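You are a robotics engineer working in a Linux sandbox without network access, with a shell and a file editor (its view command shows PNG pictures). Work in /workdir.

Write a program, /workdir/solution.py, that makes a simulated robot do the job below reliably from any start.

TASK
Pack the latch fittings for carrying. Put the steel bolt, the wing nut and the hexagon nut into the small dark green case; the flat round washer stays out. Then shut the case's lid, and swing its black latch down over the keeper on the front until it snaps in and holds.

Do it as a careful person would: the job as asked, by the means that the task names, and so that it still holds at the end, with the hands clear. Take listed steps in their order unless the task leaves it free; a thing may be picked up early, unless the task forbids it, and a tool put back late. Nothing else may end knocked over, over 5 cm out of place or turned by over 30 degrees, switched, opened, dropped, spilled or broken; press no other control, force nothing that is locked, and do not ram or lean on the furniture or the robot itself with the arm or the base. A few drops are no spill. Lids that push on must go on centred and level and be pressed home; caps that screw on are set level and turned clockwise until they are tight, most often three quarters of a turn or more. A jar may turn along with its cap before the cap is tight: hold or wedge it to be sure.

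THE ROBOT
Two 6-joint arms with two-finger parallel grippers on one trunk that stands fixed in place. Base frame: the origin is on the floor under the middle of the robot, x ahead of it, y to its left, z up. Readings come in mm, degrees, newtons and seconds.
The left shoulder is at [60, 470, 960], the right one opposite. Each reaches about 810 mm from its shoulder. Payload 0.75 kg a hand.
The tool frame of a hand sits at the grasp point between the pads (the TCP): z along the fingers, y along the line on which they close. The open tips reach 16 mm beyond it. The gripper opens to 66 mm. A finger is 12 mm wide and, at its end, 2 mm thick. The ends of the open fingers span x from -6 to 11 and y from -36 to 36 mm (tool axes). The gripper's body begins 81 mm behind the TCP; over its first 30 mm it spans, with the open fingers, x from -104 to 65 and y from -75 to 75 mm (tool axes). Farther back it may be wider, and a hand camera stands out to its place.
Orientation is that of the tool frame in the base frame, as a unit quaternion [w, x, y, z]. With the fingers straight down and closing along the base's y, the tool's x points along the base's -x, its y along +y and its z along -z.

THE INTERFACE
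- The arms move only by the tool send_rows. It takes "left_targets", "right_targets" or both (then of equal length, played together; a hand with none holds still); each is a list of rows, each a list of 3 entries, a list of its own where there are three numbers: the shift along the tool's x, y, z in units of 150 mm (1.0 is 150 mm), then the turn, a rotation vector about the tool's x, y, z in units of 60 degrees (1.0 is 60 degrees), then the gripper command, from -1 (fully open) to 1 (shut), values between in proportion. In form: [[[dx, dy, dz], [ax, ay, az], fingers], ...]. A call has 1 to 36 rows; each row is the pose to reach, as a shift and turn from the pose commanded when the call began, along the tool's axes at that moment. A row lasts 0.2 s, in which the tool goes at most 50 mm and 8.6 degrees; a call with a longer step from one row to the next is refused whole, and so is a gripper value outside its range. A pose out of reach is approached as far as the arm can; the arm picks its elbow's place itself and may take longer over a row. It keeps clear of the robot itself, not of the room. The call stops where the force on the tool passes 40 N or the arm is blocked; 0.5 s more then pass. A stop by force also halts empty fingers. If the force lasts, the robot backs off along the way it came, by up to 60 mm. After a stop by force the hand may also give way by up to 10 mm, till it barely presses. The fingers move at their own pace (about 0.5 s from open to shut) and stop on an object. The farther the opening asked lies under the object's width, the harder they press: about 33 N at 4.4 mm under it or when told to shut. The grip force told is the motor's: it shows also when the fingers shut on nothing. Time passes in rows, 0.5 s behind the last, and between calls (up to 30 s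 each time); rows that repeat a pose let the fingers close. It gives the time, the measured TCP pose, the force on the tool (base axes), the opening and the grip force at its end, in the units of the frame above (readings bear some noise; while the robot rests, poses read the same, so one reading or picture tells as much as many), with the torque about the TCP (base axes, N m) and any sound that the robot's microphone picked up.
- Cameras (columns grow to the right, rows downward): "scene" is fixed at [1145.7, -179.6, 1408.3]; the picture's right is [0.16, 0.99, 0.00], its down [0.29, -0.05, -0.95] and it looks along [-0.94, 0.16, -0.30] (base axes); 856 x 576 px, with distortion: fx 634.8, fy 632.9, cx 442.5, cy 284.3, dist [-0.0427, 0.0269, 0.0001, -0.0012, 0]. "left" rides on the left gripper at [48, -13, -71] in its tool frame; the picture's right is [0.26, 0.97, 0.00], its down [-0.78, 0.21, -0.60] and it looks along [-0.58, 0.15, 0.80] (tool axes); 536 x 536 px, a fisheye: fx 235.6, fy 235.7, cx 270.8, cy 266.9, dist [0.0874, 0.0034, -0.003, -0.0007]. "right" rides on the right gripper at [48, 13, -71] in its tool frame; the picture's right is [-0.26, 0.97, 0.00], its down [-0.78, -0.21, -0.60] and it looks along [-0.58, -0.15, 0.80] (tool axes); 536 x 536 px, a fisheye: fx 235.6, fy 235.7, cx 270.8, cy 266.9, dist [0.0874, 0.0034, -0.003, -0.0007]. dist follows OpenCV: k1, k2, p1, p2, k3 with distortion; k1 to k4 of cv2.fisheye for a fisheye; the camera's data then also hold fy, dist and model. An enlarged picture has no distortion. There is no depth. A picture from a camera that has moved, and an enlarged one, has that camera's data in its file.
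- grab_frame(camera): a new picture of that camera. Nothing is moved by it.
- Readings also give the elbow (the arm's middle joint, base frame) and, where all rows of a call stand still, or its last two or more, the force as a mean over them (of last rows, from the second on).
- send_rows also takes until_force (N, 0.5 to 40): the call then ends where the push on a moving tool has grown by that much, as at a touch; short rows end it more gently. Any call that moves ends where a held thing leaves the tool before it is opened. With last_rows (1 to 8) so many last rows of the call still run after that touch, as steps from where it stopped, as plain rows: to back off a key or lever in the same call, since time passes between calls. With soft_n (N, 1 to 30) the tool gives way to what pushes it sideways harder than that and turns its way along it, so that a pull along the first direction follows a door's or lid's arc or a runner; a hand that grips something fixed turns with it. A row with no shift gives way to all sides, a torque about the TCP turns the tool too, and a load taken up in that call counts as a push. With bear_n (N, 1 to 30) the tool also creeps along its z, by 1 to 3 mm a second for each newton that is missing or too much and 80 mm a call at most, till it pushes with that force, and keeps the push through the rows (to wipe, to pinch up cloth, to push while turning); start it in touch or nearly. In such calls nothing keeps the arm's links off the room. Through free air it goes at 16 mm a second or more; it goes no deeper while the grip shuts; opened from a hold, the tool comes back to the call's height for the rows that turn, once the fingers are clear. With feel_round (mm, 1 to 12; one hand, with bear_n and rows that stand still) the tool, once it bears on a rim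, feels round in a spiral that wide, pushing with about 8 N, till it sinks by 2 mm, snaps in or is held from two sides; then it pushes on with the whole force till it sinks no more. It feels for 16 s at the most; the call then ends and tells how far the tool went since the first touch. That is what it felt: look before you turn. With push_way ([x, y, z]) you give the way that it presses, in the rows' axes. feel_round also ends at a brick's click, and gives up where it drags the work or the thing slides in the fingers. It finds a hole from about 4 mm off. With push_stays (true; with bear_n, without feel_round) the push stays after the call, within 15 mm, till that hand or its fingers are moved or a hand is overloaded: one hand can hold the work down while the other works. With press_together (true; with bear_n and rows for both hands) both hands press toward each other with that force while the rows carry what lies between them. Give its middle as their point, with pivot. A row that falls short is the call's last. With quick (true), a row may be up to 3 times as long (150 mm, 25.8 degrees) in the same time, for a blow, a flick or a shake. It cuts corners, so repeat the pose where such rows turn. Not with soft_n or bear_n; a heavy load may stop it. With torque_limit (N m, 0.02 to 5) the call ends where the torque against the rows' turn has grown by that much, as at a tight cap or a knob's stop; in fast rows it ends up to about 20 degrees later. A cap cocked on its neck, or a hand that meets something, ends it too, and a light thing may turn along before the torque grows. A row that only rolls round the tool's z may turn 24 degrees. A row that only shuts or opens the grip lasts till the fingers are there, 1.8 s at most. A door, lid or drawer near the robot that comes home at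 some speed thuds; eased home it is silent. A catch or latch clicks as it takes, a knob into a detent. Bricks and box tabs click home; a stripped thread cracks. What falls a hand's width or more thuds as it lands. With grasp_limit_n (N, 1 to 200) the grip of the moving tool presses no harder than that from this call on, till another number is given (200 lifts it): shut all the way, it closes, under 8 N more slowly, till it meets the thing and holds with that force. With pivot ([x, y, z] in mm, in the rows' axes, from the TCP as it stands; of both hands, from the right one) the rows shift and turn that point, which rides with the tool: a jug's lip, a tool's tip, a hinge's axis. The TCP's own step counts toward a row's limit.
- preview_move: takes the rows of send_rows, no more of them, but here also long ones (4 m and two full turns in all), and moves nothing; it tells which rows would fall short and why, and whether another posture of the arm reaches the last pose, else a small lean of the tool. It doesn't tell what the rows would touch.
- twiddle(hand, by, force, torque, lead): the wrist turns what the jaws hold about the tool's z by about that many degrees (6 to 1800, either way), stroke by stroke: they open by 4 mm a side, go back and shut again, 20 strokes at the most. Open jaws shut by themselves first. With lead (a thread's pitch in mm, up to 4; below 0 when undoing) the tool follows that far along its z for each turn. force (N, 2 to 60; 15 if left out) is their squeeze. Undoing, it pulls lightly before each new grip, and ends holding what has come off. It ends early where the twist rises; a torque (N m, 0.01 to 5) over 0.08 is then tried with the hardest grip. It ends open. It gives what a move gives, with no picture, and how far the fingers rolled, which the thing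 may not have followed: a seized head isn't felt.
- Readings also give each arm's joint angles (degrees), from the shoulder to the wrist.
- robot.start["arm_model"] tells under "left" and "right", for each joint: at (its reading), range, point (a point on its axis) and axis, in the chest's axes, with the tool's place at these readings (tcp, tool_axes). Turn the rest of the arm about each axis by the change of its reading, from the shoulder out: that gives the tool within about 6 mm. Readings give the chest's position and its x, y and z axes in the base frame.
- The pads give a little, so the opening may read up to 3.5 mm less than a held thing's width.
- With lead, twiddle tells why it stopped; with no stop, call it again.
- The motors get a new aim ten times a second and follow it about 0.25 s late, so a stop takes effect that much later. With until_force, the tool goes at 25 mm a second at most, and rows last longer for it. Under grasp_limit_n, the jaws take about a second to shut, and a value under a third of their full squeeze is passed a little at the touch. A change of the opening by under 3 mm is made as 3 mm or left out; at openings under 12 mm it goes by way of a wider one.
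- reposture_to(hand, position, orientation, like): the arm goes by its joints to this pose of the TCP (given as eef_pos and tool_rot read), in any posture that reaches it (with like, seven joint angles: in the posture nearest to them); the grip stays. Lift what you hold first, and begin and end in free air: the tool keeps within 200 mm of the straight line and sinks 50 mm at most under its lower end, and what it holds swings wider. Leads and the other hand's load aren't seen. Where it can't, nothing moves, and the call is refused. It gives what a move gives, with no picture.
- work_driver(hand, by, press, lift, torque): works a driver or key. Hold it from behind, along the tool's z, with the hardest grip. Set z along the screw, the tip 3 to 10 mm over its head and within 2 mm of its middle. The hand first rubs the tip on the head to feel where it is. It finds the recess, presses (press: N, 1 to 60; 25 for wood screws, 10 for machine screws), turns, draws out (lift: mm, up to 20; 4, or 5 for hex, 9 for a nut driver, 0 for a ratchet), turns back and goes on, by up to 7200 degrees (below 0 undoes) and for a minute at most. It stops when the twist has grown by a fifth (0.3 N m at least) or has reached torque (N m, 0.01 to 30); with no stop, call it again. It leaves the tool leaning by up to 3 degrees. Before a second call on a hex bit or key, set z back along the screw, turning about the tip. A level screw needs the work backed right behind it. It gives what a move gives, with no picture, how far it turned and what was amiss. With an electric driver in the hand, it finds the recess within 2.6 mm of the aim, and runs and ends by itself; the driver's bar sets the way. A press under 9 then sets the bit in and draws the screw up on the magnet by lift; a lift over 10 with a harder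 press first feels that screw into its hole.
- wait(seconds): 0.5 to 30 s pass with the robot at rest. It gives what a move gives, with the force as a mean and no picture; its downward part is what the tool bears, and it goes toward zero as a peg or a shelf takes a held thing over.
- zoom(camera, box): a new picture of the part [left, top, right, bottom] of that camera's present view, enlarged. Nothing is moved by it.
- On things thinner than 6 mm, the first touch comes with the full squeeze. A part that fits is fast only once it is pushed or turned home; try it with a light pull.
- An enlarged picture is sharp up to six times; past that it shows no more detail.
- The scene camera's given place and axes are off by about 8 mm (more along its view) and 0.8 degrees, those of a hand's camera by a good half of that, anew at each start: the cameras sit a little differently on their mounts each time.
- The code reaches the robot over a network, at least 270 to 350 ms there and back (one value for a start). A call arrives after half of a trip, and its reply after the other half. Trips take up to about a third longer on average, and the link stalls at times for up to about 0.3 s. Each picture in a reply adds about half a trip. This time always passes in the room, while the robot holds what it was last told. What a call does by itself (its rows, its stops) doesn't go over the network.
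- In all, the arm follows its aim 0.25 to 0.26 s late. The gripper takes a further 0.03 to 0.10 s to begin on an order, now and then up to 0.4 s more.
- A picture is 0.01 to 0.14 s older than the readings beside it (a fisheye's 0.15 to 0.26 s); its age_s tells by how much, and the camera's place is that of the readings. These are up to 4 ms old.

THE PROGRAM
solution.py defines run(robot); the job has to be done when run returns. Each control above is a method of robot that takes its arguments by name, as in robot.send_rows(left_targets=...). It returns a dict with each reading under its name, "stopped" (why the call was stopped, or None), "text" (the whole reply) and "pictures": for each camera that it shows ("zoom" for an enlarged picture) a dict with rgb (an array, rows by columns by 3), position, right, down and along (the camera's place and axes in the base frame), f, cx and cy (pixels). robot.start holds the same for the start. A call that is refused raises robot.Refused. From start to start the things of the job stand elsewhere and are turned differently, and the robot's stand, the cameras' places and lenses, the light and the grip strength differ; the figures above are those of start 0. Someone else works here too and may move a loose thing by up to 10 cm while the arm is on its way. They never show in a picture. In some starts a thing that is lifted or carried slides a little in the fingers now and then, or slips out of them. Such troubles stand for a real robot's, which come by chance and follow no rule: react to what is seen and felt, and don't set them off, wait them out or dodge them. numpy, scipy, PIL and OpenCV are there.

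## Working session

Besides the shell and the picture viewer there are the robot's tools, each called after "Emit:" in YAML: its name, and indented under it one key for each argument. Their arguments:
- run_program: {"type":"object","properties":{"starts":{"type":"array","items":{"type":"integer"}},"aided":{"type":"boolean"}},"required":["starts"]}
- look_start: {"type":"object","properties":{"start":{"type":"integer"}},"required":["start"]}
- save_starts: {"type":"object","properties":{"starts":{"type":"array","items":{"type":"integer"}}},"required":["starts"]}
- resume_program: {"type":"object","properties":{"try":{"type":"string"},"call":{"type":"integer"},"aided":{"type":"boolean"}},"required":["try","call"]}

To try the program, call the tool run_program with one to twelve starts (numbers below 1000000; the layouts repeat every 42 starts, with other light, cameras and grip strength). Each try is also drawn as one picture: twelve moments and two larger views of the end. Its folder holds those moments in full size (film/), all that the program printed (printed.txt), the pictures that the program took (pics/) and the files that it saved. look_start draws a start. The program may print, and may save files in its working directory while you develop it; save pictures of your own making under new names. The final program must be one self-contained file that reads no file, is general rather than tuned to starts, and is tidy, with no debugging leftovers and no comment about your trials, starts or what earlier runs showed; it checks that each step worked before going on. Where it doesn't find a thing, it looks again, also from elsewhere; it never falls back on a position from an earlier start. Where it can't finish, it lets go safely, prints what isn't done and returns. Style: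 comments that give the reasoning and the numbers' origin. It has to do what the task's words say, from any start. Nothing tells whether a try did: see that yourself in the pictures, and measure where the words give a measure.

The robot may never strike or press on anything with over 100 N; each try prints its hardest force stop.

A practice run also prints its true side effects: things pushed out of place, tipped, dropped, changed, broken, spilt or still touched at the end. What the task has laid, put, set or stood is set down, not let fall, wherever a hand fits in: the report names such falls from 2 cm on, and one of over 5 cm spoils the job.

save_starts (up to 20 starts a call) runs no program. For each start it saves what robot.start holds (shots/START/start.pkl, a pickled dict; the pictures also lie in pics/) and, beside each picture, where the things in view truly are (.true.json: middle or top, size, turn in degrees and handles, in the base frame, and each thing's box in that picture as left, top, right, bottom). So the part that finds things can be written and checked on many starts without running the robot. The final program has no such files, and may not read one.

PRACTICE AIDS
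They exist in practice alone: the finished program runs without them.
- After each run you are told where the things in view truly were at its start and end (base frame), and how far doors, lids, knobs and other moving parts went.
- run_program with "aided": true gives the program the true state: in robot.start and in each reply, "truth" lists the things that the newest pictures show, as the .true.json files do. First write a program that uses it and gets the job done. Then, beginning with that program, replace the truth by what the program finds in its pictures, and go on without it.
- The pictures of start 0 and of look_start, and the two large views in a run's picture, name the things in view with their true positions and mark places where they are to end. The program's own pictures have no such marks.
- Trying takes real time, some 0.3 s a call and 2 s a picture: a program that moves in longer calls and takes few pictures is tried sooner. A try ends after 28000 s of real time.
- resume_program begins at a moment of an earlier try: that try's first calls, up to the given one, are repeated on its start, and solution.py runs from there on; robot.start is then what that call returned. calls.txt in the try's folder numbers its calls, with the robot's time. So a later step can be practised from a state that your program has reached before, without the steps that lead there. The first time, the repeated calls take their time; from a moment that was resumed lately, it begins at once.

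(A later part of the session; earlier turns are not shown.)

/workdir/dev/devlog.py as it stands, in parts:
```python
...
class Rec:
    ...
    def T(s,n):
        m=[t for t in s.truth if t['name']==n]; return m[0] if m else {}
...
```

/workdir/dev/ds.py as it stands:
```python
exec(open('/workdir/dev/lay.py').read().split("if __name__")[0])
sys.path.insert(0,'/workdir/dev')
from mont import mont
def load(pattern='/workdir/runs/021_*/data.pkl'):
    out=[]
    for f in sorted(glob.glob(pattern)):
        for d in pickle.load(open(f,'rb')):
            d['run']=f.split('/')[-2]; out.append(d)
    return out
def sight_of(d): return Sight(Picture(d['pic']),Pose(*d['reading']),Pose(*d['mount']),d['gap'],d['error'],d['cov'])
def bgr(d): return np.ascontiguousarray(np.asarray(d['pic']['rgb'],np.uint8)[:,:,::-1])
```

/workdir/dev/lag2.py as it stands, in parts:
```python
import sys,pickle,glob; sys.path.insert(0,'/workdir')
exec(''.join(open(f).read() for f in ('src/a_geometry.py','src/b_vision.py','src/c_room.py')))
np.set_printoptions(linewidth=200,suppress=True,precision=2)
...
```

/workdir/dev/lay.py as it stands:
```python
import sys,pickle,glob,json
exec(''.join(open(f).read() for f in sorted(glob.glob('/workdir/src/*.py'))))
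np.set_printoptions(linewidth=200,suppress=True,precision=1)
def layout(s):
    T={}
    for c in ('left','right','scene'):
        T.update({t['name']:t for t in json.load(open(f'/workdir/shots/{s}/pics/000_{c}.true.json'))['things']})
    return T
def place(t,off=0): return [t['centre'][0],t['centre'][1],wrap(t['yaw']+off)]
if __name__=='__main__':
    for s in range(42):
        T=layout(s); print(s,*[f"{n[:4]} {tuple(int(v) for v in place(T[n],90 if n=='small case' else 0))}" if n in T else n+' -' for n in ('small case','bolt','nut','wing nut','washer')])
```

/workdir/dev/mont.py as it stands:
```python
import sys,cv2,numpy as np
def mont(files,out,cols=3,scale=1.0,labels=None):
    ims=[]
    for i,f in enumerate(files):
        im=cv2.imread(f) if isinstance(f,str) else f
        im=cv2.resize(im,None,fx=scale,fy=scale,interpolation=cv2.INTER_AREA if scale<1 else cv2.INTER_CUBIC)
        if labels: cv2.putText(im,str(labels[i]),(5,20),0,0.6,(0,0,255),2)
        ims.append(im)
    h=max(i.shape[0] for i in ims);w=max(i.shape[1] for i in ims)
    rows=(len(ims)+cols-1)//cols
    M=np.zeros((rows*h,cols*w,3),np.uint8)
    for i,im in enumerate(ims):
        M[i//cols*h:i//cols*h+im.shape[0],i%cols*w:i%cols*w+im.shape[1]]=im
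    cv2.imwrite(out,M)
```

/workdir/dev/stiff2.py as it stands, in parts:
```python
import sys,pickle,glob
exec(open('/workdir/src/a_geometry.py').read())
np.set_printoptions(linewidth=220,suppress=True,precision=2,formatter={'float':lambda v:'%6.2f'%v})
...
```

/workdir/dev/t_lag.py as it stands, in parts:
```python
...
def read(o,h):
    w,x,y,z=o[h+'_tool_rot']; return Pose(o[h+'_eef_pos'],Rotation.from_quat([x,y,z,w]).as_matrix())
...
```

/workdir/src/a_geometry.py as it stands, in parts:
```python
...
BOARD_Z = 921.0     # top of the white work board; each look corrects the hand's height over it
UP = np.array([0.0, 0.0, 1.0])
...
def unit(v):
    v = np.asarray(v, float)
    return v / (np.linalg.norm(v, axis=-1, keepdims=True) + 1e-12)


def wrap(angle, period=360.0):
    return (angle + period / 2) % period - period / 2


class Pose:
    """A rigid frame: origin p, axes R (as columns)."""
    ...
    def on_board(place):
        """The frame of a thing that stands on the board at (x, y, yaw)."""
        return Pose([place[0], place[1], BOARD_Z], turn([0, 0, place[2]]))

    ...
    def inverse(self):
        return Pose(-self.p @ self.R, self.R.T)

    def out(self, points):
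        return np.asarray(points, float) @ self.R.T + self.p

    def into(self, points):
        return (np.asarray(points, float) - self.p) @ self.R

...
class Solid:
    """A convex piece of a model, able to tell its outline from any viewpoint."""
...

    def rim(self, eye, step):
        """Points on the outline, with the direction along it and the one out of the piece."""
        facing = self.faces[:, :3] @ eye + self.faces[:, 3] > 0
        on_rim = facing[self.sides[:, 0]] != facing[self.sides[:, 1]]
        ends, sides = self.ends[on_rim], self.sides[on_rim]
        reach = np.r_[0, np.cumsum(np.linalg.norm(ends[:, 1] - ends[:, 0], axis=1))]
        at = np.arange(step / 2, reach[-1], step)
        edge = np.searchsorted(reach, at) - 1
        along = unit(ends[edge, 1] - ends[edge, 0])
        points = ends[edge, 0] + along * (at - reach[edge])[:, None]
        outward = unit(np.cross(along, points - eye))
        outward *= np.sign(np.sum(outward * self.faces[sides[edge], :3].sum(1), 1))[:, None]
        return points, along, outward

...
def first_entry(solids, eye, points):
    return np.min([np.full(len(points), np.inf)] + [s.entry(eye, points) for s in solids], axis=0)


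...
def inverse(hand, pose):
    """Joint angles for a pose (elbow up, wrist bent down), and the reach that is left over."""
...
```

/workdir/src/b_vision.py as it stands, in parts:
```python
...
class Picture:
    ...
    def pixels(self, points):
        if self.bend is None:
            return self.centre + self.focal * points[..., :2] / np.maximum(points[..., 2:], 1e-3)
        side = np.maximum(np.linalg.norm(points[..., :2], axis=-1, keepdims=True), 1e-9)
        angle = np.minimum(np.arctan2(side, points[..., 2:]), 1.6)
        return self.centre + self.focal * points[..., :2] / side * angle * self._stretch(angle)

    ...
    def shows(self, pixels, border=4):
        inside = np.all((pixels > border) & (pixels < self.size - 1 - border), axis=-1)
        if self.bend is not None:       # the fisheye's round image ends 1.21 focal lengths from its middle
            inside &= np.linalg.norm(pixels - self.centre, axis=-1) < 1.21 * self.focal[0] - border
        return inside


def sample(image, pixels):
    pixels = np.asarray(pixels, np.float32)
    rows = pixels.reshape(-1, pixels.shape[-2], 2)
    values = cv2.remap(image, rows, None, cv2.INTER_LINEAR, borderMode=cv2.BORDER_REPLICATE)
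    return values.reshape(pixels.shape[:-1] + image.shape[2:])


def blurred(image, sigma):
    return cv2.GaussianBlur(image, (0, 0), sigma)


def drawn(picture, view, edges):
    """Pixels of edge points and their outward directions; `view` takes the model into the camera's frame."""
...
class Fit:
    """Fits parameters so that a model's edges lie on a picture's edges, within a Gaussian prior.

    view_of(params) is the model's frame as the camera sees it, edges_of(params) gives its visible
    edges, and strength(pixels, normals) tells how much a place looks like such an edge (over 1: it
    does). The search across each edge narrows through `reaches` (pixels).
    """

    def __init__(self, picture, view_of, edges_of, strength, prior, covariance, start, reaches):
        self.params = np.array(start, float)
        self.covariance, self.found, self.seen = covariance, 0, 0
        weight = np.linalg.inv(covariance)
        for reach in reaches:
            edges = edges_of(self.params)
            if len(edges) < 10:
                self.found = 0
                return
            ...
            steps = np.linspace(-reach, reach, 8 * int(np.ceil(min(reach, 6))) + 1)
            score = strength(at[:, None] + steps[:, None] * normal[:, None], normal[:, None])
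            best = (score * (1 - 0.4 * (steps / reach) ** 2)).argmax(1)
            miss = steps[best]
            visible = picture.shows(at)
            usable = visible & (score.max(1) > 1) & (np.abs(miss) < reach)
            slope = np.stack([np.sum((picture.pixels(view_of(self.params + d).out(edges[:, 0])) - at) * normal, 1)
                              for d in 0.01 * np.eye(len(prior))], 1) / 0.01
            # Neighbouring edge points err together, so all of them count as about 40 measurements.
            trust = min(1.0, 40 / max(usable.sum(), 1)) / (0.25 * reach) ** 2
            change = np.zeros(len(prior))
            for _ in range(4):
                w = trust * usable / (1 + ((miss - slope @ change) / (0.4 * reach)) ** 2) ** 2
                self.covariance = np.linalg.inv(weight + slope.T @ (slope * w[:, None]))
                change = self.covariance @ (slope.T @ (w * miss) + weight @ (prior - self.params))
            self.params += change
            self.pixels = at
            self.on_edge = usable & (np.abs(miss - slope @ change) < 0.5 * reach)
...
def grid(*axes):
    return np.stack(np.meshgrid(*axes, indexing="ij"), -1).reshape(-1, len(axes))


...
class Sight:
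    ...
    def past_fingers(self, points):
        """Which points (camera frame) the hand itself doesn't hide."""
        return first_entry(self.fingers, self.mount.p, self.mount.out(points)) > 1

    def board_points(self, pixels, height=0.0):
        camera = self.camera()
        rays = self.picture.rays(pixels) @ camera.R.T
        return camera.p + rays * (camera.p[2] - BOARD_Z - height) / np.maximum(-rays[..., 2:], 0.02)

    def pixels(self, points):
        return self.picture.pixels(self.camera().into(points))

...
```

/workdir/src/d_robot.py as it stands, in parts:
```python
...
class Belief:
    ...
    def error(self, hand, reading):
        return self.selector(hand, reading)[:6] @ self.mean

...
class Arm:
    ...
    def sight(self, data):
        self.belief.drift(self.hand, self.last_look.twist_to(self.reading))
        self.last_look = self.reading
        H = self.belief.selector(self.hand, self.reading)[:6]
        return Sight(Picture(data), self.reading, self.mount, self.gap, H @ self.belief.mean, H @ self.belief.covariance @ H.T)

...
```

View /tmp/m.png

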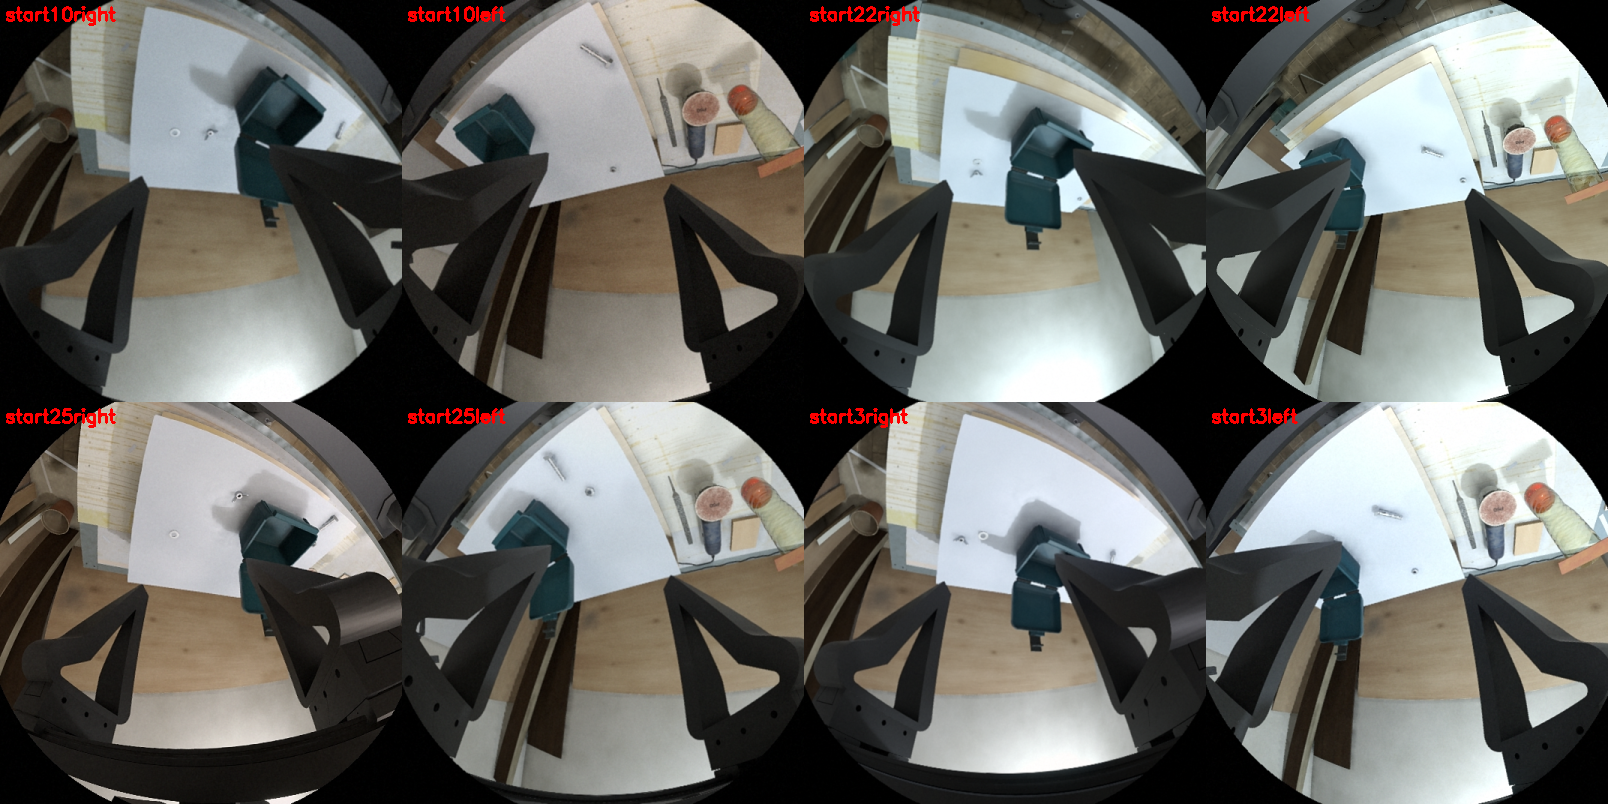

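View /tmp/far.png

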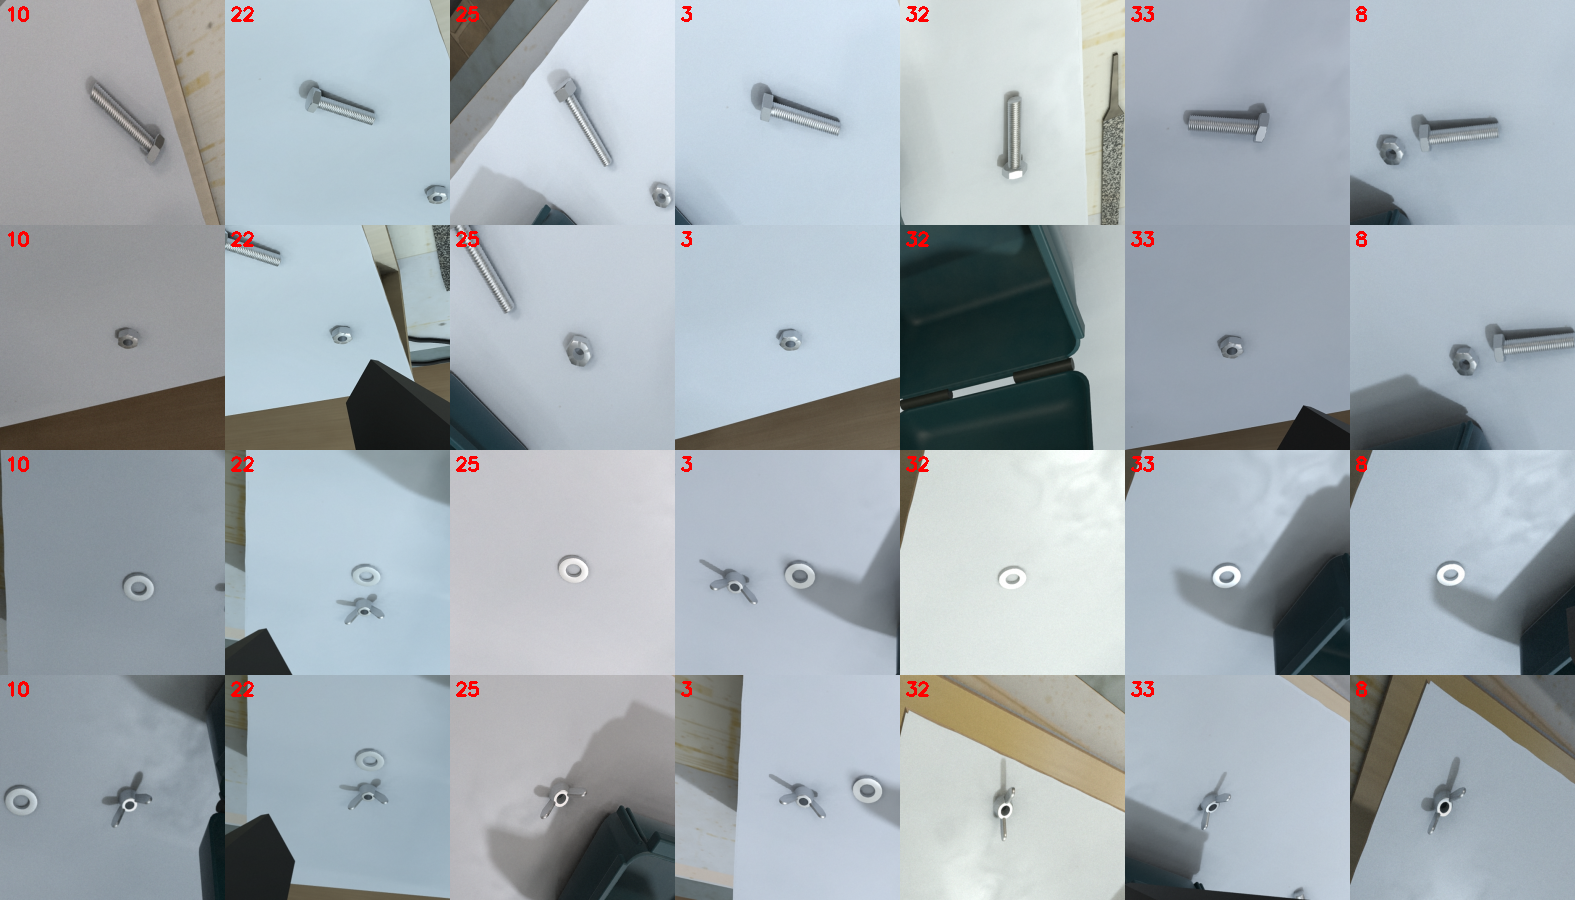

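View /tmp/near.png

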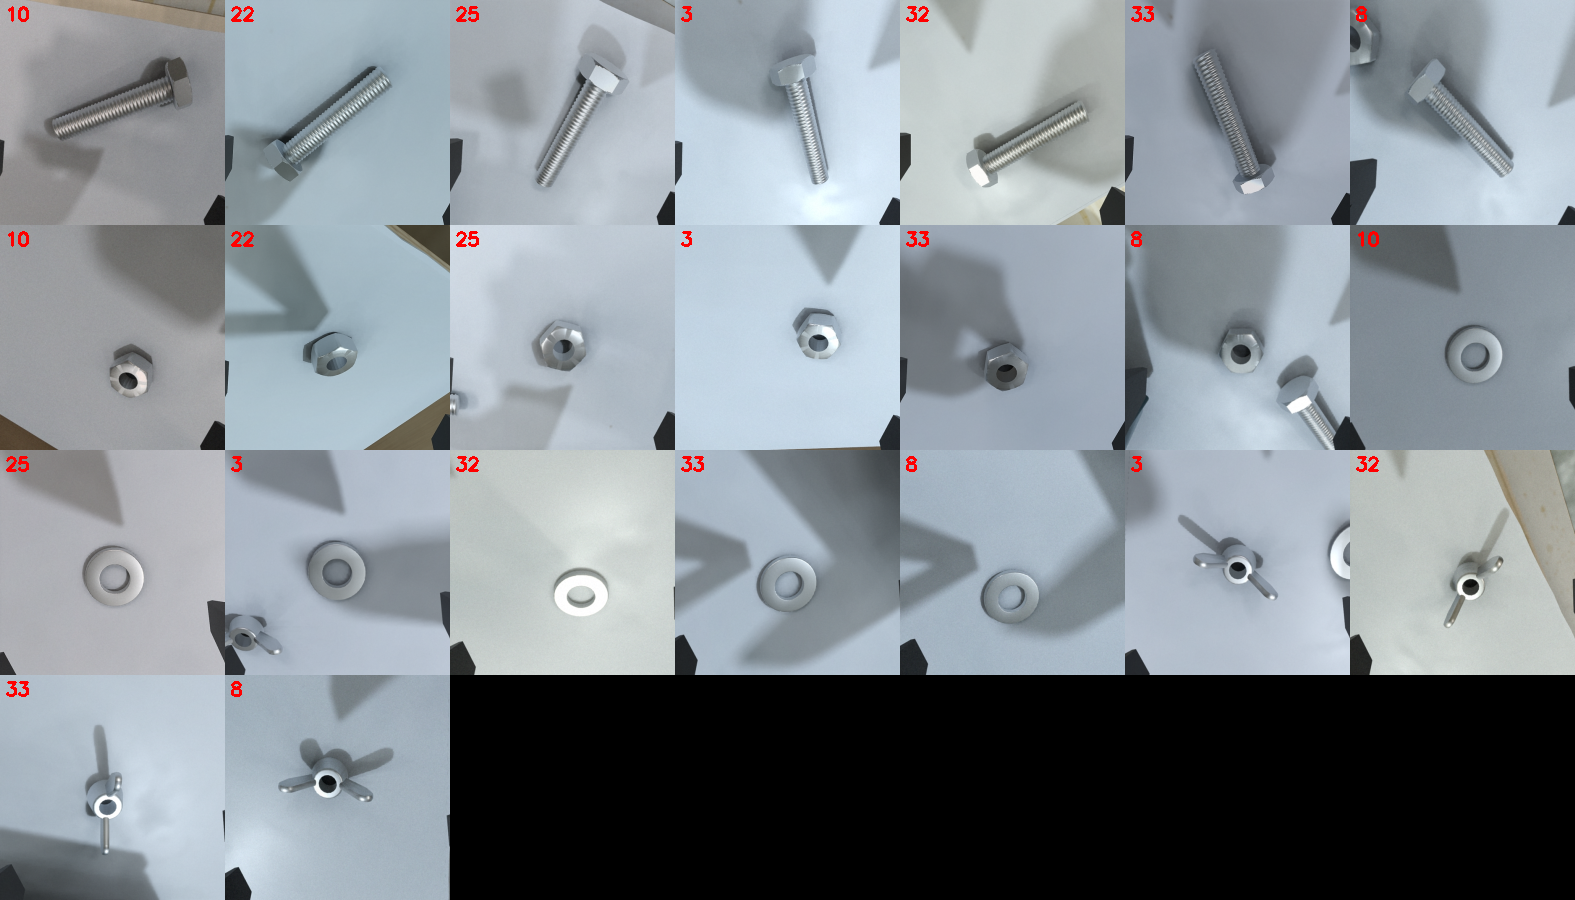

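```bash
cd /workdir && python - <<'E'
exec(open('/workdir/dev/ds.py').read())
D=load(); S=[d for d in D if d['kind']=='survey']
ims=[];lab=[]
def ortho(s,P,shape): 
    px=s.pixels(P); im=sample(s.picture.rgb,px.reshape(*shape,2)); im[~s.picture.shows(px).reshape(shape)]=0; return im
for d in S[:4]+S[8:10]:
    s=sight_of(d); xs=np.arange(850,99,-1.5); ys=np.arange(550,-551,-1.5)
    im=ortho(s,grid(xs,ys,[BOARD_Z]),(len(xs),len(ys))).astype(np.uint8)[:,:,::-1].copy()
    for x in range(200,801,100): cv2.putText(im,str(x),(0,int((850-x)/1.5)+4),0,.4,(0,0,255)); cv2.line(im,(25,int((850-x)/1.5)),(740,int((850-x)/1.5)),(0,160,255),1)
    for y in range(-400,401,200): cv2.line(im,(int((550-y)/1.5),0),(int((550-y)/1.5),500),(0,160,255),1); cv2.putText(im,str(y),(int((550-y)/1.5),495),0,.4,(0,0,255))
    ims.append(im);lab.append(d['run'][4:]+d['hand'])
mont(ims,'/tmp/m.png',2,1,lab)
for a,b in ((0,1),(2,3),(4,5),(6,7)):
    sa,sb=sight_of(S[a]),sight_of(S[b]); best=[]
    for x in range(640,1500,20):
        ys=np.arange(0,500,3.);zs=np.arange(800,1150,3.); P=grid([x],ys,zs)
        A,Bb=[ortho(s,P,(len(ys),len(zs))) for s in (sa,sb)]
        m=np.all([(I[...,0]>1.15*I[...,2])&(I[...,0]>70) for I in (A,Bb)],0); m=cv2.erode(m.astype(np.uint8),np.ones((15,15)))>0
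        hp=lambda I:(blurred(I.mean(2),1)-blurred(I.mean(2),4))[m]
        if m.sum()>800: best.append((round(float(np.corrcoef(hp(A),hp(Bb))[0,1]),2),x,int(m.sum())))
    print(S[a]['run'],sorted(best)[-3:])
E
```

```text
021_start10 [(0.05, 780, 7385), (0.05, 920, 10388), (0.1, 640, 2059)]
021_start22 [(0.1, 1400, 6301), (0.17, 840, 3480), (0.17, 860, 3555)]
021_start25 [(0.13, 1280, 5987), (0.15, 1180, 6121), (0.16, 1200, 6065)]
021_start3 [(0.25, 1440, 8404), (0.26, 1480, 8278), (0.28, 1460, 8356)]
```

View /tmp/m.png

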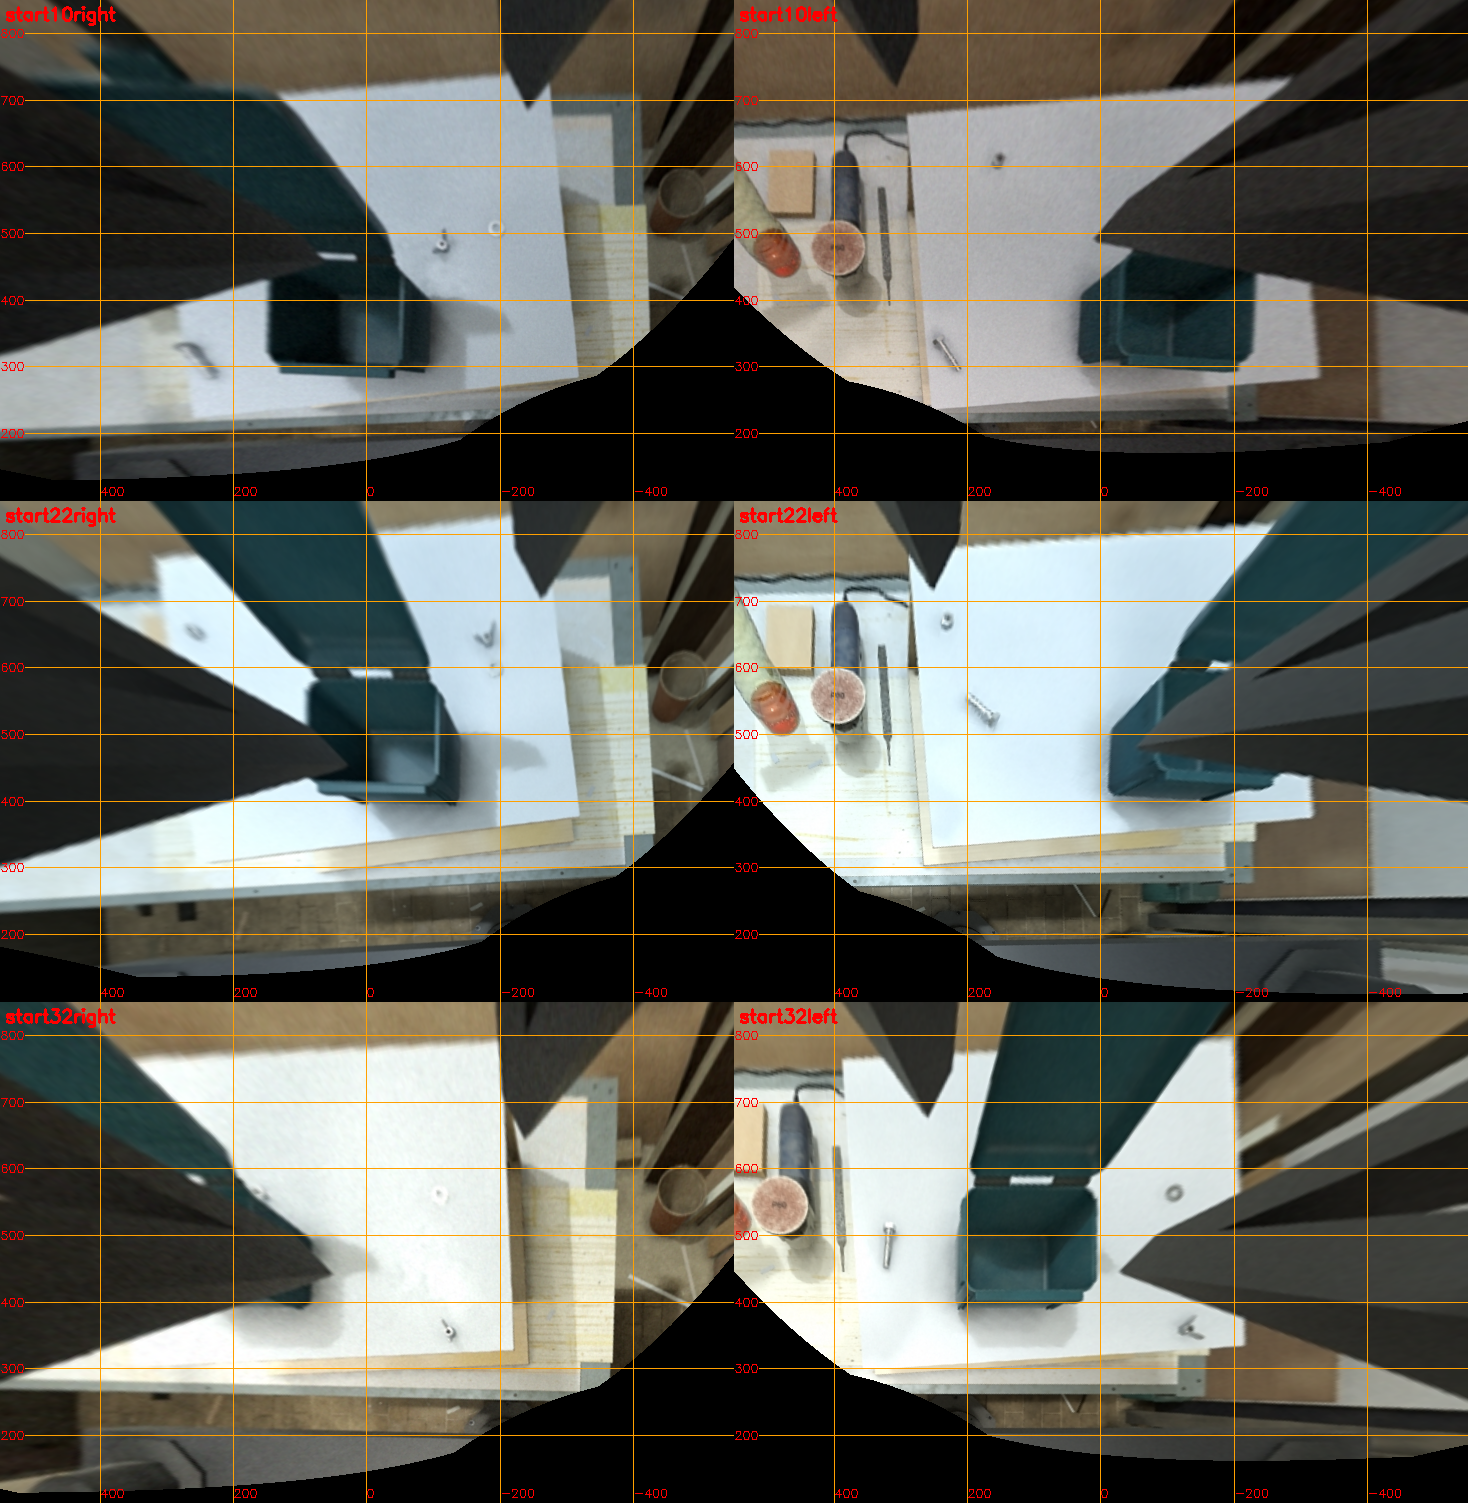

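```bash
cd /workdir && python - <<'E'
exec(open('/workdir/dev/ds.py').read())
D=load(); Z={(d['run'][9:],d['name'],d['kind']):d for d in D if d['name']}
def crop(k,c,h): 
    im=bgr(Z[k]); return cv2.resize(im[c[1]-h:c[1]+h,c[0]-h:c[0]+h],(500,500),interpolation=cv2.INTER_CUBIC)
ims=[crop(('22','nut','near'),(255,305),90),crop(('25','nut','near'),(262,287),90),crop(('3','nut','near'),(335,262),90),
crop(('8','wing nut','near'),(245,260),140),crop(('3','wing nut','near'),(270,270),140),crop(('22','wing nut','far'),(340,290),70),
crop(('10','bolt','near'),(290,240),200),crop(('32','bolt','near'),(300,280),180),crop(('32','washer','near'),(310,340),90)]
mont(ims,'/tmp/m.png',3)
for n in ('bolt','nut','wing nut','washer'): print(D[-1]['truth'][n])
E
```

```text
{'name': 'bolt', 'centre': [398.0, 199.0, 930.0], 'size': [58.0, 20.0, 17.0], 'yaw': 74.0, 'tilt': 0, 'foot_top_z': [921.0, 938.0]}
{'name': 'nut', 'centre': [394.0, 144.0, 925.0], 'size': [19.0, 16.0, 8.0], 'yaw': 71.0, 'tilt': 0, 'foot_top_z': [921.0, 929.0]}
{'name': 'wing nut', 'centre': [325.0, -173.0, 931.0], 'size': [38.0, 12.0, 19.0], 'yaw': 168.0, 'tilt': 0, 'foot_top_z': [921.0, 940.0]}
{'name': 'washer', 'centre': [500.0, -110.0, 922.0], 'size': [24.0, 24.0, 3.0], 'yaw': -90.0, 'tilt': 0, 'foot_top_z': [921.0, 924.0]}
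```

View /tmp/m.png

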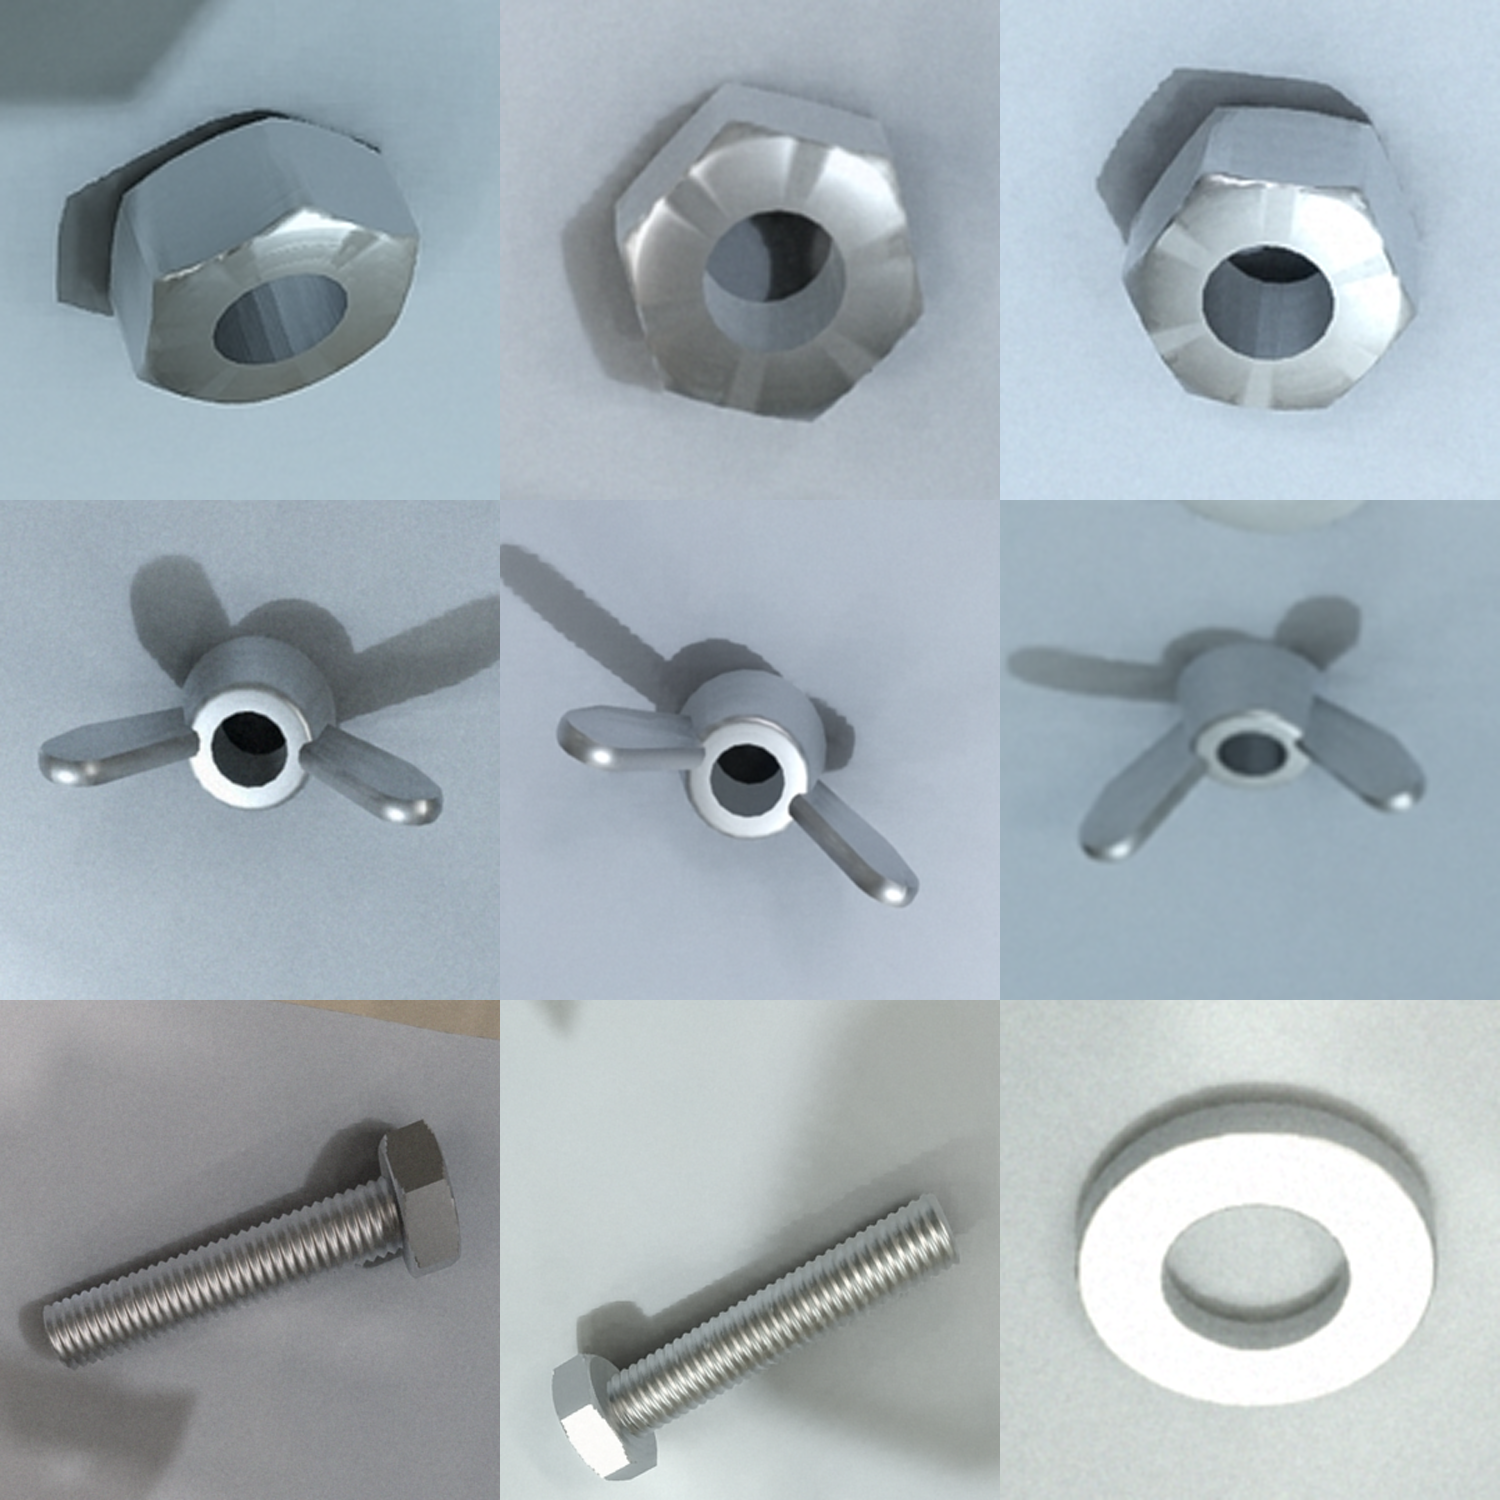

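```bash
cd /workdir && python - <<'E'
s=open('src/a_geometry.py').read()
s=s.replace('''    def rim(self, eye, step):
        """Points on the outline, with the direction along it and the one out of the piece."""
        facing = self.faces[:, :3] @ eye + self.faces[:, 3] > 0
        on_rim = facing[self.sides[:, 0]] != facing[self.sides[:, 1]]
''','''    def rim(self, eye, step, creases=False):
        """Points on the outline (and on sharp creases that face the eye), with the direction along
        it and the one out of the piece."""
        facing = (self.faces[:, :3] @ eye + self.faces[:, 3] > 0)[self.sides]
        on_rim = facing[:, 0] != facing[:, 1]
        if creases:
            on_rim |= facing.all(1) & (np.prod(self.faces[self.sides, :3], 1).sum(1) < 0.6)
''')
open('src/a_geometry.py','w').write(s)
s=open('src/b_vision.py').read()
s=s.replace('''    does). The search across each edge narrows through `reaches` (pixels).
    """

    def __init__(self, picture, view_of, edges_of, strength, prior, covariance, start, reaches):''','''    does). The search across each edge narrows through `reaches` (pixels). Neighbouring edge points
    err together, so all of them count as no more than `worth` measurements.
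    """

    def __init__(self, picture, view_of, edges_of, strength, prior, covariance, start, reaches, worth=40):''')
s=s.replace('''            # Neighbouring edge points err together, so all of them count as about 40 measurements.
            trust = min(1.0, 40 / max''','''            trust = min(1.0, worth / max''')
open('src/b_vision.py','w').write(s)
E
cat > src/b_x_parts.py <<'E'


# ---------------------------------------------------------------------------
# The fittings: their shapes, and finding them in pictures
# ---------------------------------------------------------------------------

def circle(radius, z, count=24):
    a = np.linspace(0, 2 * np.pi, count, endpoint=False)
    return np.c_[radius * np.cos(a), radius * np.sin(a), np.full(count, z)]


def hexagon(across_flats, z):
    return circle(across_flats / np.sqrt(3), z, 6)


class Shape:
    """A fitting in one of the ways it can rest. It is built round the z axis from convex pieces and
    the two mouths of its bore (radius, z, z), then turned by `lean` and set on z = 0 with the point
    `middle`, where it is gripped, over the origin. It looks the same every `period` degrees of yaw."""

    def __init__(self, name, pieces, bore, lean, middle, period):
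        R = Rotation.from_euler("xyz", lean, degrees=True).as_matrix()
        drop = min((piece @ R.T)[:, 2].min() for piece in pieces)
        self.name, self.period, self.bore = name, period, bore
        self.frame = Pose(-np.r_[(R @ middle)[:2], drop], R)
        self.solids = [Solid(self.frame.out(piece)) for piece in pieces]
        self.points = np.concatenate([solid.points for solid in self.solids])
        self.middle = self.frame.out(middle)

    def edges(self, eye, step):
        """The edges that show from this viewpoint, as an array of (point, along, outward)."""
        found = [np.stack(solid.rim(eye, step, creases=True), 1) for solid in self.solids]
        if self.bore:
            radius, *mouths = self.bore
            outward = circle(1, 0, int(2 * np.pi * radius / step))
            mouth = mouths[int(self.frame.into(eye)[2] > np.mean(mouths))]
            found.append(np.stack([self.frame.out(radius * outward + mouth * UP), np.cross(UP, outward) @ self.frame.R.T,
                                   outward @ self.frame.R.T], 1))
        found = np.concatenate(found)
        return found[first_entry(self.solids, eye, found[:, 0] + 0.3 * unit(eye - found[:, 0])) > 1]


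def fittings(nut=(16, 0.5, 7.9, 4.2), bolt=(17, 7, 58, 4.7, 4), hub=(6.5, 5.2, 9.5, 3.3),
             wing=(1.25, 4.6, 9.5, 6, 2, 14.5, 14.5, 4.4), washer=(12, 2.6, 6.1)):
    nut_pieces = [np.r_[hexagon(nut[0], nut[1]), hexagon(nut[0], nut[2])]]
    bolt_pieces = [np.r_[hexagon(bolt[0], 0), hexagon(bolt[0], bolt[1])], np.r_[circle(bolt[3], bolt[1]), circle(bolt[3], bolt[2])]]
    ear = np.r_[[(wing[1], wing[2]), (wing[3], wing[4])], circle(wing[7], 0, 16)[:, :2] + wing[5:7]]
    wing_pieces = [np.r_[circle(hub[0], 0), circle(hub[1], hub[2])]] + [
        np.array([(side * x, y, z) for x, z in ear for y in (-wing[0], wing[0])]) for side in (1, -1)]
    return [Shape("bolt", bolt_pieces, None, [90 + bolt[4], 0, 90], [0, 0, 22], 360),
            Shape("wing nut", wing_pieces, (hub[3], 0, hub[2]), [0, 0, 0], [0, 0, 5], 180),
            Shape("wing nut", wing_pieces, (hub[3], 0, hub[2]), [105, 0, 0], [0, 0, 5], 360),
            Shape("nut", nut_pieces, (nut[3], 0, nut[1] + nut[2]), [0, 0, 0], [0, 0, 4.2], 60),
            Shape("nut", nut_pieces, (nut[3], 0, nut[1] + nut[2]), [90, 0, 0], [0, 0, 4.2], 180),
            Shape("washer", [np.r_[circle(washer[0], 0), circle(washer[0], washer[1])]], (washer[2], 0, washer[1]), [0, 0, 0], [0, 0, 1], 1)]


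SHAPES = fittings()


class Relief:
    """How much each spot of an enlarged picture looks like an edge of a given direction, from 0 to 1."""

    def __init__(self, picture, per_mm, blur):
        tone = blurred(np.log(picture.rgb.mean(2) + 10), blur * per_mm)
        # In units of the slope that a step of 10 % in brightness has after this blur.
        self.slope = np.dstack(np.gradient(tone)[::-1]) * (2.5 * blur * per_mm / 0.1)

    @staticmethod
    def rate(slope, normal):
        across = np.abs(np.sum(slope * normal, -1))
        along = np.abs(slope[..., 0] * normal[..., 1] - slope[..., 1] * normal[..., 0])
        return np.clip((across - 1.5 * along) / (0.5 + across), 0, 1)

    def at(self, pixels, normal):
        return self.rate(sample(self.slope, pixels), normal)


class Match:
    """A shape fitted to an enlarged picture; `score` tells how well all of its edges are borne out."""

    def __init__(self, sight, relief, per_mm, shape, start, prior, covariance):
        def edges_of(params):
            view = sight.view(params)
            edges = shape.edges(view.inverse().p, 1.0)
            return edges[sight.past_fingers(view.out(edges[:, 0]))]

        def strength(at, normal):
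            return np.sqrt(4 * np.abs(np.sum(sample(relief.slope, at) * normal, -1)))

        self.shape = shape
        self.fit = Fit(sight.picture, sight.view, edges_of, strength, prior, covariance, np.r_[prior[:6], start],
                       per_mm * np.array([1.2, 0.9, 0.7, 0.6]), worth=8)
        self.place = self.fit.params[6:]
        edges = edges_of(self.fit.params)
        self.score = 0.0
        if self.fit.found:
            at, normal = drawn(sight.picture, sight.view(self.fit.params), edges)
            self.score = float((relief.at(at, normal) * sight.picture.shows(at)).mean())


def match_shapes(sight, shapes, around, reach):
    """Each shape at its best place within `reach` mm of a spot on the board, the best one first."""
    picture, camera = sight.picture, sight.camera()
    per_mm = picture.focal[0] / np.linalg.norm(camera.p - [*around, BOARD_Z])
    coarse, fine = Relief(picture, per_mm, 0.55), Relief(picture, per_mm, 0.3)
    # The search runs at 2 pixels a millimetre, on one map for each of 12 edge directions.
    scale, span, margin = 2 / per_mm, int(2 * reach), int(2 * reach) + 150
    slope = cv2.resize(coarse.slope, None, fx=scale, fy=scale, interpolation=cv2.INTER_AREA)
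    maps = [np.pad(cv2.dilate(Relief.rate(slope, normal).astype(np.float32), np.ones((2, 2))), margin)
            for normal in circle(1, 0, 24)[:12, :2]]
    matches = []
    for shape in shapes:
        best = (-1, None)
        for yaw in np.arange(0, shape.period, 4 if shape.name == "bolt" else 7.5):
            view = camera.inverse() @ Pose.on_board([*around, yaw])
            at, normal = drawn(picture, view, shape.edges(view.inverse().p, 1.5))
            corners = np.clip(np.round((at + 0.5) * scale).astype(int) + margin - span, 0, len(maps[0]) - 2 * span - 1)
            kinds = np.round(np.degrees(np.arctan2(normal[:, 1], normal[:, 0])) / 15).astype(int) % 12
            score = sum(maps[k][y:y + 2 * span + 1, x:x + 2 * span + 1] for (x, y), k in zip(corners, kinds)) / len(at)
            if score.max() > best[0]:
                shift = (np.array(np.unravel_index(score.argmax(), score.shape))[::-1] - span) / scale
                spot = sight.board_points(picture.pixels(view.out(shape.middle)) + shift, shape.middle[2])
                best = (score.max(), [*spot[:2], yaw])
        covariance = np.diag(np.r_[np.zeros(6), 50, 50, 30] ** 2.0)
        covariance[:6, :6] = sight.covariance
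        matches.append(Match(sight, fine, per_mm, shape, best[1], np.r_[sight.error, best[1]], covariance))
    return sorted(matches, key=lambda match: -match.score)
E
cat > dev/t_match.py <<'E'
exec(open('/workdir/dev/ds.py').read())
import time
D=load(*sys.argv[2:]); kind=sys.argv[1]; ims=[];lab=[]
for d in sorted([d for d in D if d['kind']==kind],key=lambda d:d['name']):
    s=sight_of(d); T=d['truth'][d['name']]; t=time.time()
    M=match_shapes(s,SHAPES,np.array(T['centre'][:2]),25); m=M[0]
    print(d['run'][9:],d['name'],'|',' '.join(f"{x.shape.name[:4]}{SHAPES.index(x.shape)} {x.score:.2f}" for x in M[:3]),'| d',m.place[:2]-T['centre'][:2],round(wrap(m.place[2]-T['yaw'],m.shape.period)),'dz',(m.fit.params[2]-s.error[2]).round(1),f'{time.time()-t:.1f}s')
    im=bgr(d).copy(); c=m.fit.pixels.mean(0).astype(int)
    for p,ok in zip(m.fit.pixels,m.fit.on_edge): cv2.circle(im,tuple(np.round(p*4).astype(int)),5 if kind=='near' else 3,(0,255,0) if ok else (0,0,255),-1,cv2.LINE_AA,2)
    h=int(np.abs(m.fit.pixels-c).max()*1.25)+5; im=cv2.copyMakeBorder(im,300,300,300,300,0)[300+c[1]-h:300+c[1]+h,300+c[0]-h:300+c[0]+h]
    ims.append(cv2.resize(im,(260,260),interpolation=cv2.INTER_AREA)); lab.append(d['run'][9:]+' %.2f'%m.score)
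mont(ims,'/tmp/m.png',6,1,lab)
E
python dev/t_match.py near
```

```text
10 bolt | bolt0 0.30 wing2 0.24 nut3 0.19 | d [ 8.9 12.4] 3 dz 2.6 0.5s
22 bolt | bolt0 0.36 nut3 0.23 nut4 0.22 | d [-9.8 -6.6] 2 dz -0.2 0.5s
25 bolt | bolt0 0.33 nut4 0.32 wing1 0.20 | d [-7.4  5.6] 0 dz 1.4 0.4s
3 bolt | nut4 0.45 bolt0 0.36 wing1 0.20 | d [-11.5   2.1] -2 dz 1.6 0.4s
32 bolt | bolt0 0.36 nut4 0.23 wing1 0.21 | d [7.4 7.1] 1 dz -0.8 0.4s
33 bolt | bolt0 0.37 nut4 0.23 wash5 0.17 | d [4.2 6.2] -1 dz -0.6 0.4s
8 bolt | bolt0 0.42 wing2 0.24 nut4 0.21 | d [-1.8 -5.8] 0 dz 0.1 0.4s
10 nut | nut3 0.48 wash5 0.26 nut4 0.25 | d [ 0.1 12.6] 0 dz -7.3 0.4s
22 nut | nut3 0.51 wash5 0.26 nut4 0.20 | d [-6.3  3.1] 3 dz -9.2 0.4s
25 nut | wash5 0.33 nut3 0.30 nut4 0.19 | d [0.4 0.5] 0 dz 4.4 0.4s
3 nut | nut3 0.48 nut4 0.25 wash5 0.23 | d [-5.5 14.1] 1 dz 2.0 0.4s
33 nut | nut3 0.48 wash5 0.28 nut4 0.25 | d [ 0.6 -3.4] 0 dz -12.4 0.3s
8 nut | nut3 0.47 wash5 0.27 wing2 0.23 | d [-0.7 -1.5] 1 dz -5.7 0.3s
10 washer | wash5 0.65 nut3 0.29 wing1 0.18 | d [2.3 6. ] 0 dz -1.9 0.3s
25 washer | wash5 0.53 nut3 0.28 wing2 0.21 | d [1.7 1.7] 0 dz -5.9 0.4s
3 washer | wash5 0.64 nut3 0.27 nut4 0.20 | d [-0.9 -0.4] 0 dz -3.7 0.3s
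32 washer | wash5 0.66 nut4 0.25 nut3 0.19 | d [-2.3 10.8] 0 dz -5.1 0.4s
33 washer | wash5 0.56 nut3 0.26 nut4 0.20 | d [ 2.5 -1.6] 0 dz -5.6 0.4s
8 washer | wash5 0.51 nut3 0.25 nut4 0.21 | d [ 6.2 -6.7] 0 dz -4.7 0.4s
3 wing nut | wing1 0.32 wash5 0.29 nut3 0.27 | d [-1.8 -2.4] 4 dz 1.4 0.4s
32 wing nut | wing1 0.37 nut4 0.27 wash5 0.24 | d [0.1 6.9] -1 dz -1.3 0.4s
33 wing nut | wing1 0.33 nut3 0.28 wash5 0.24 | d [ 4.3 -1.7] 3 dz -1.0 0.4s
8 wing nut | wing1 0.31 wing2 0.29 nut3 0.23 | d [ 3.2 -7.1] -3 dz 0.4 0.4s
```

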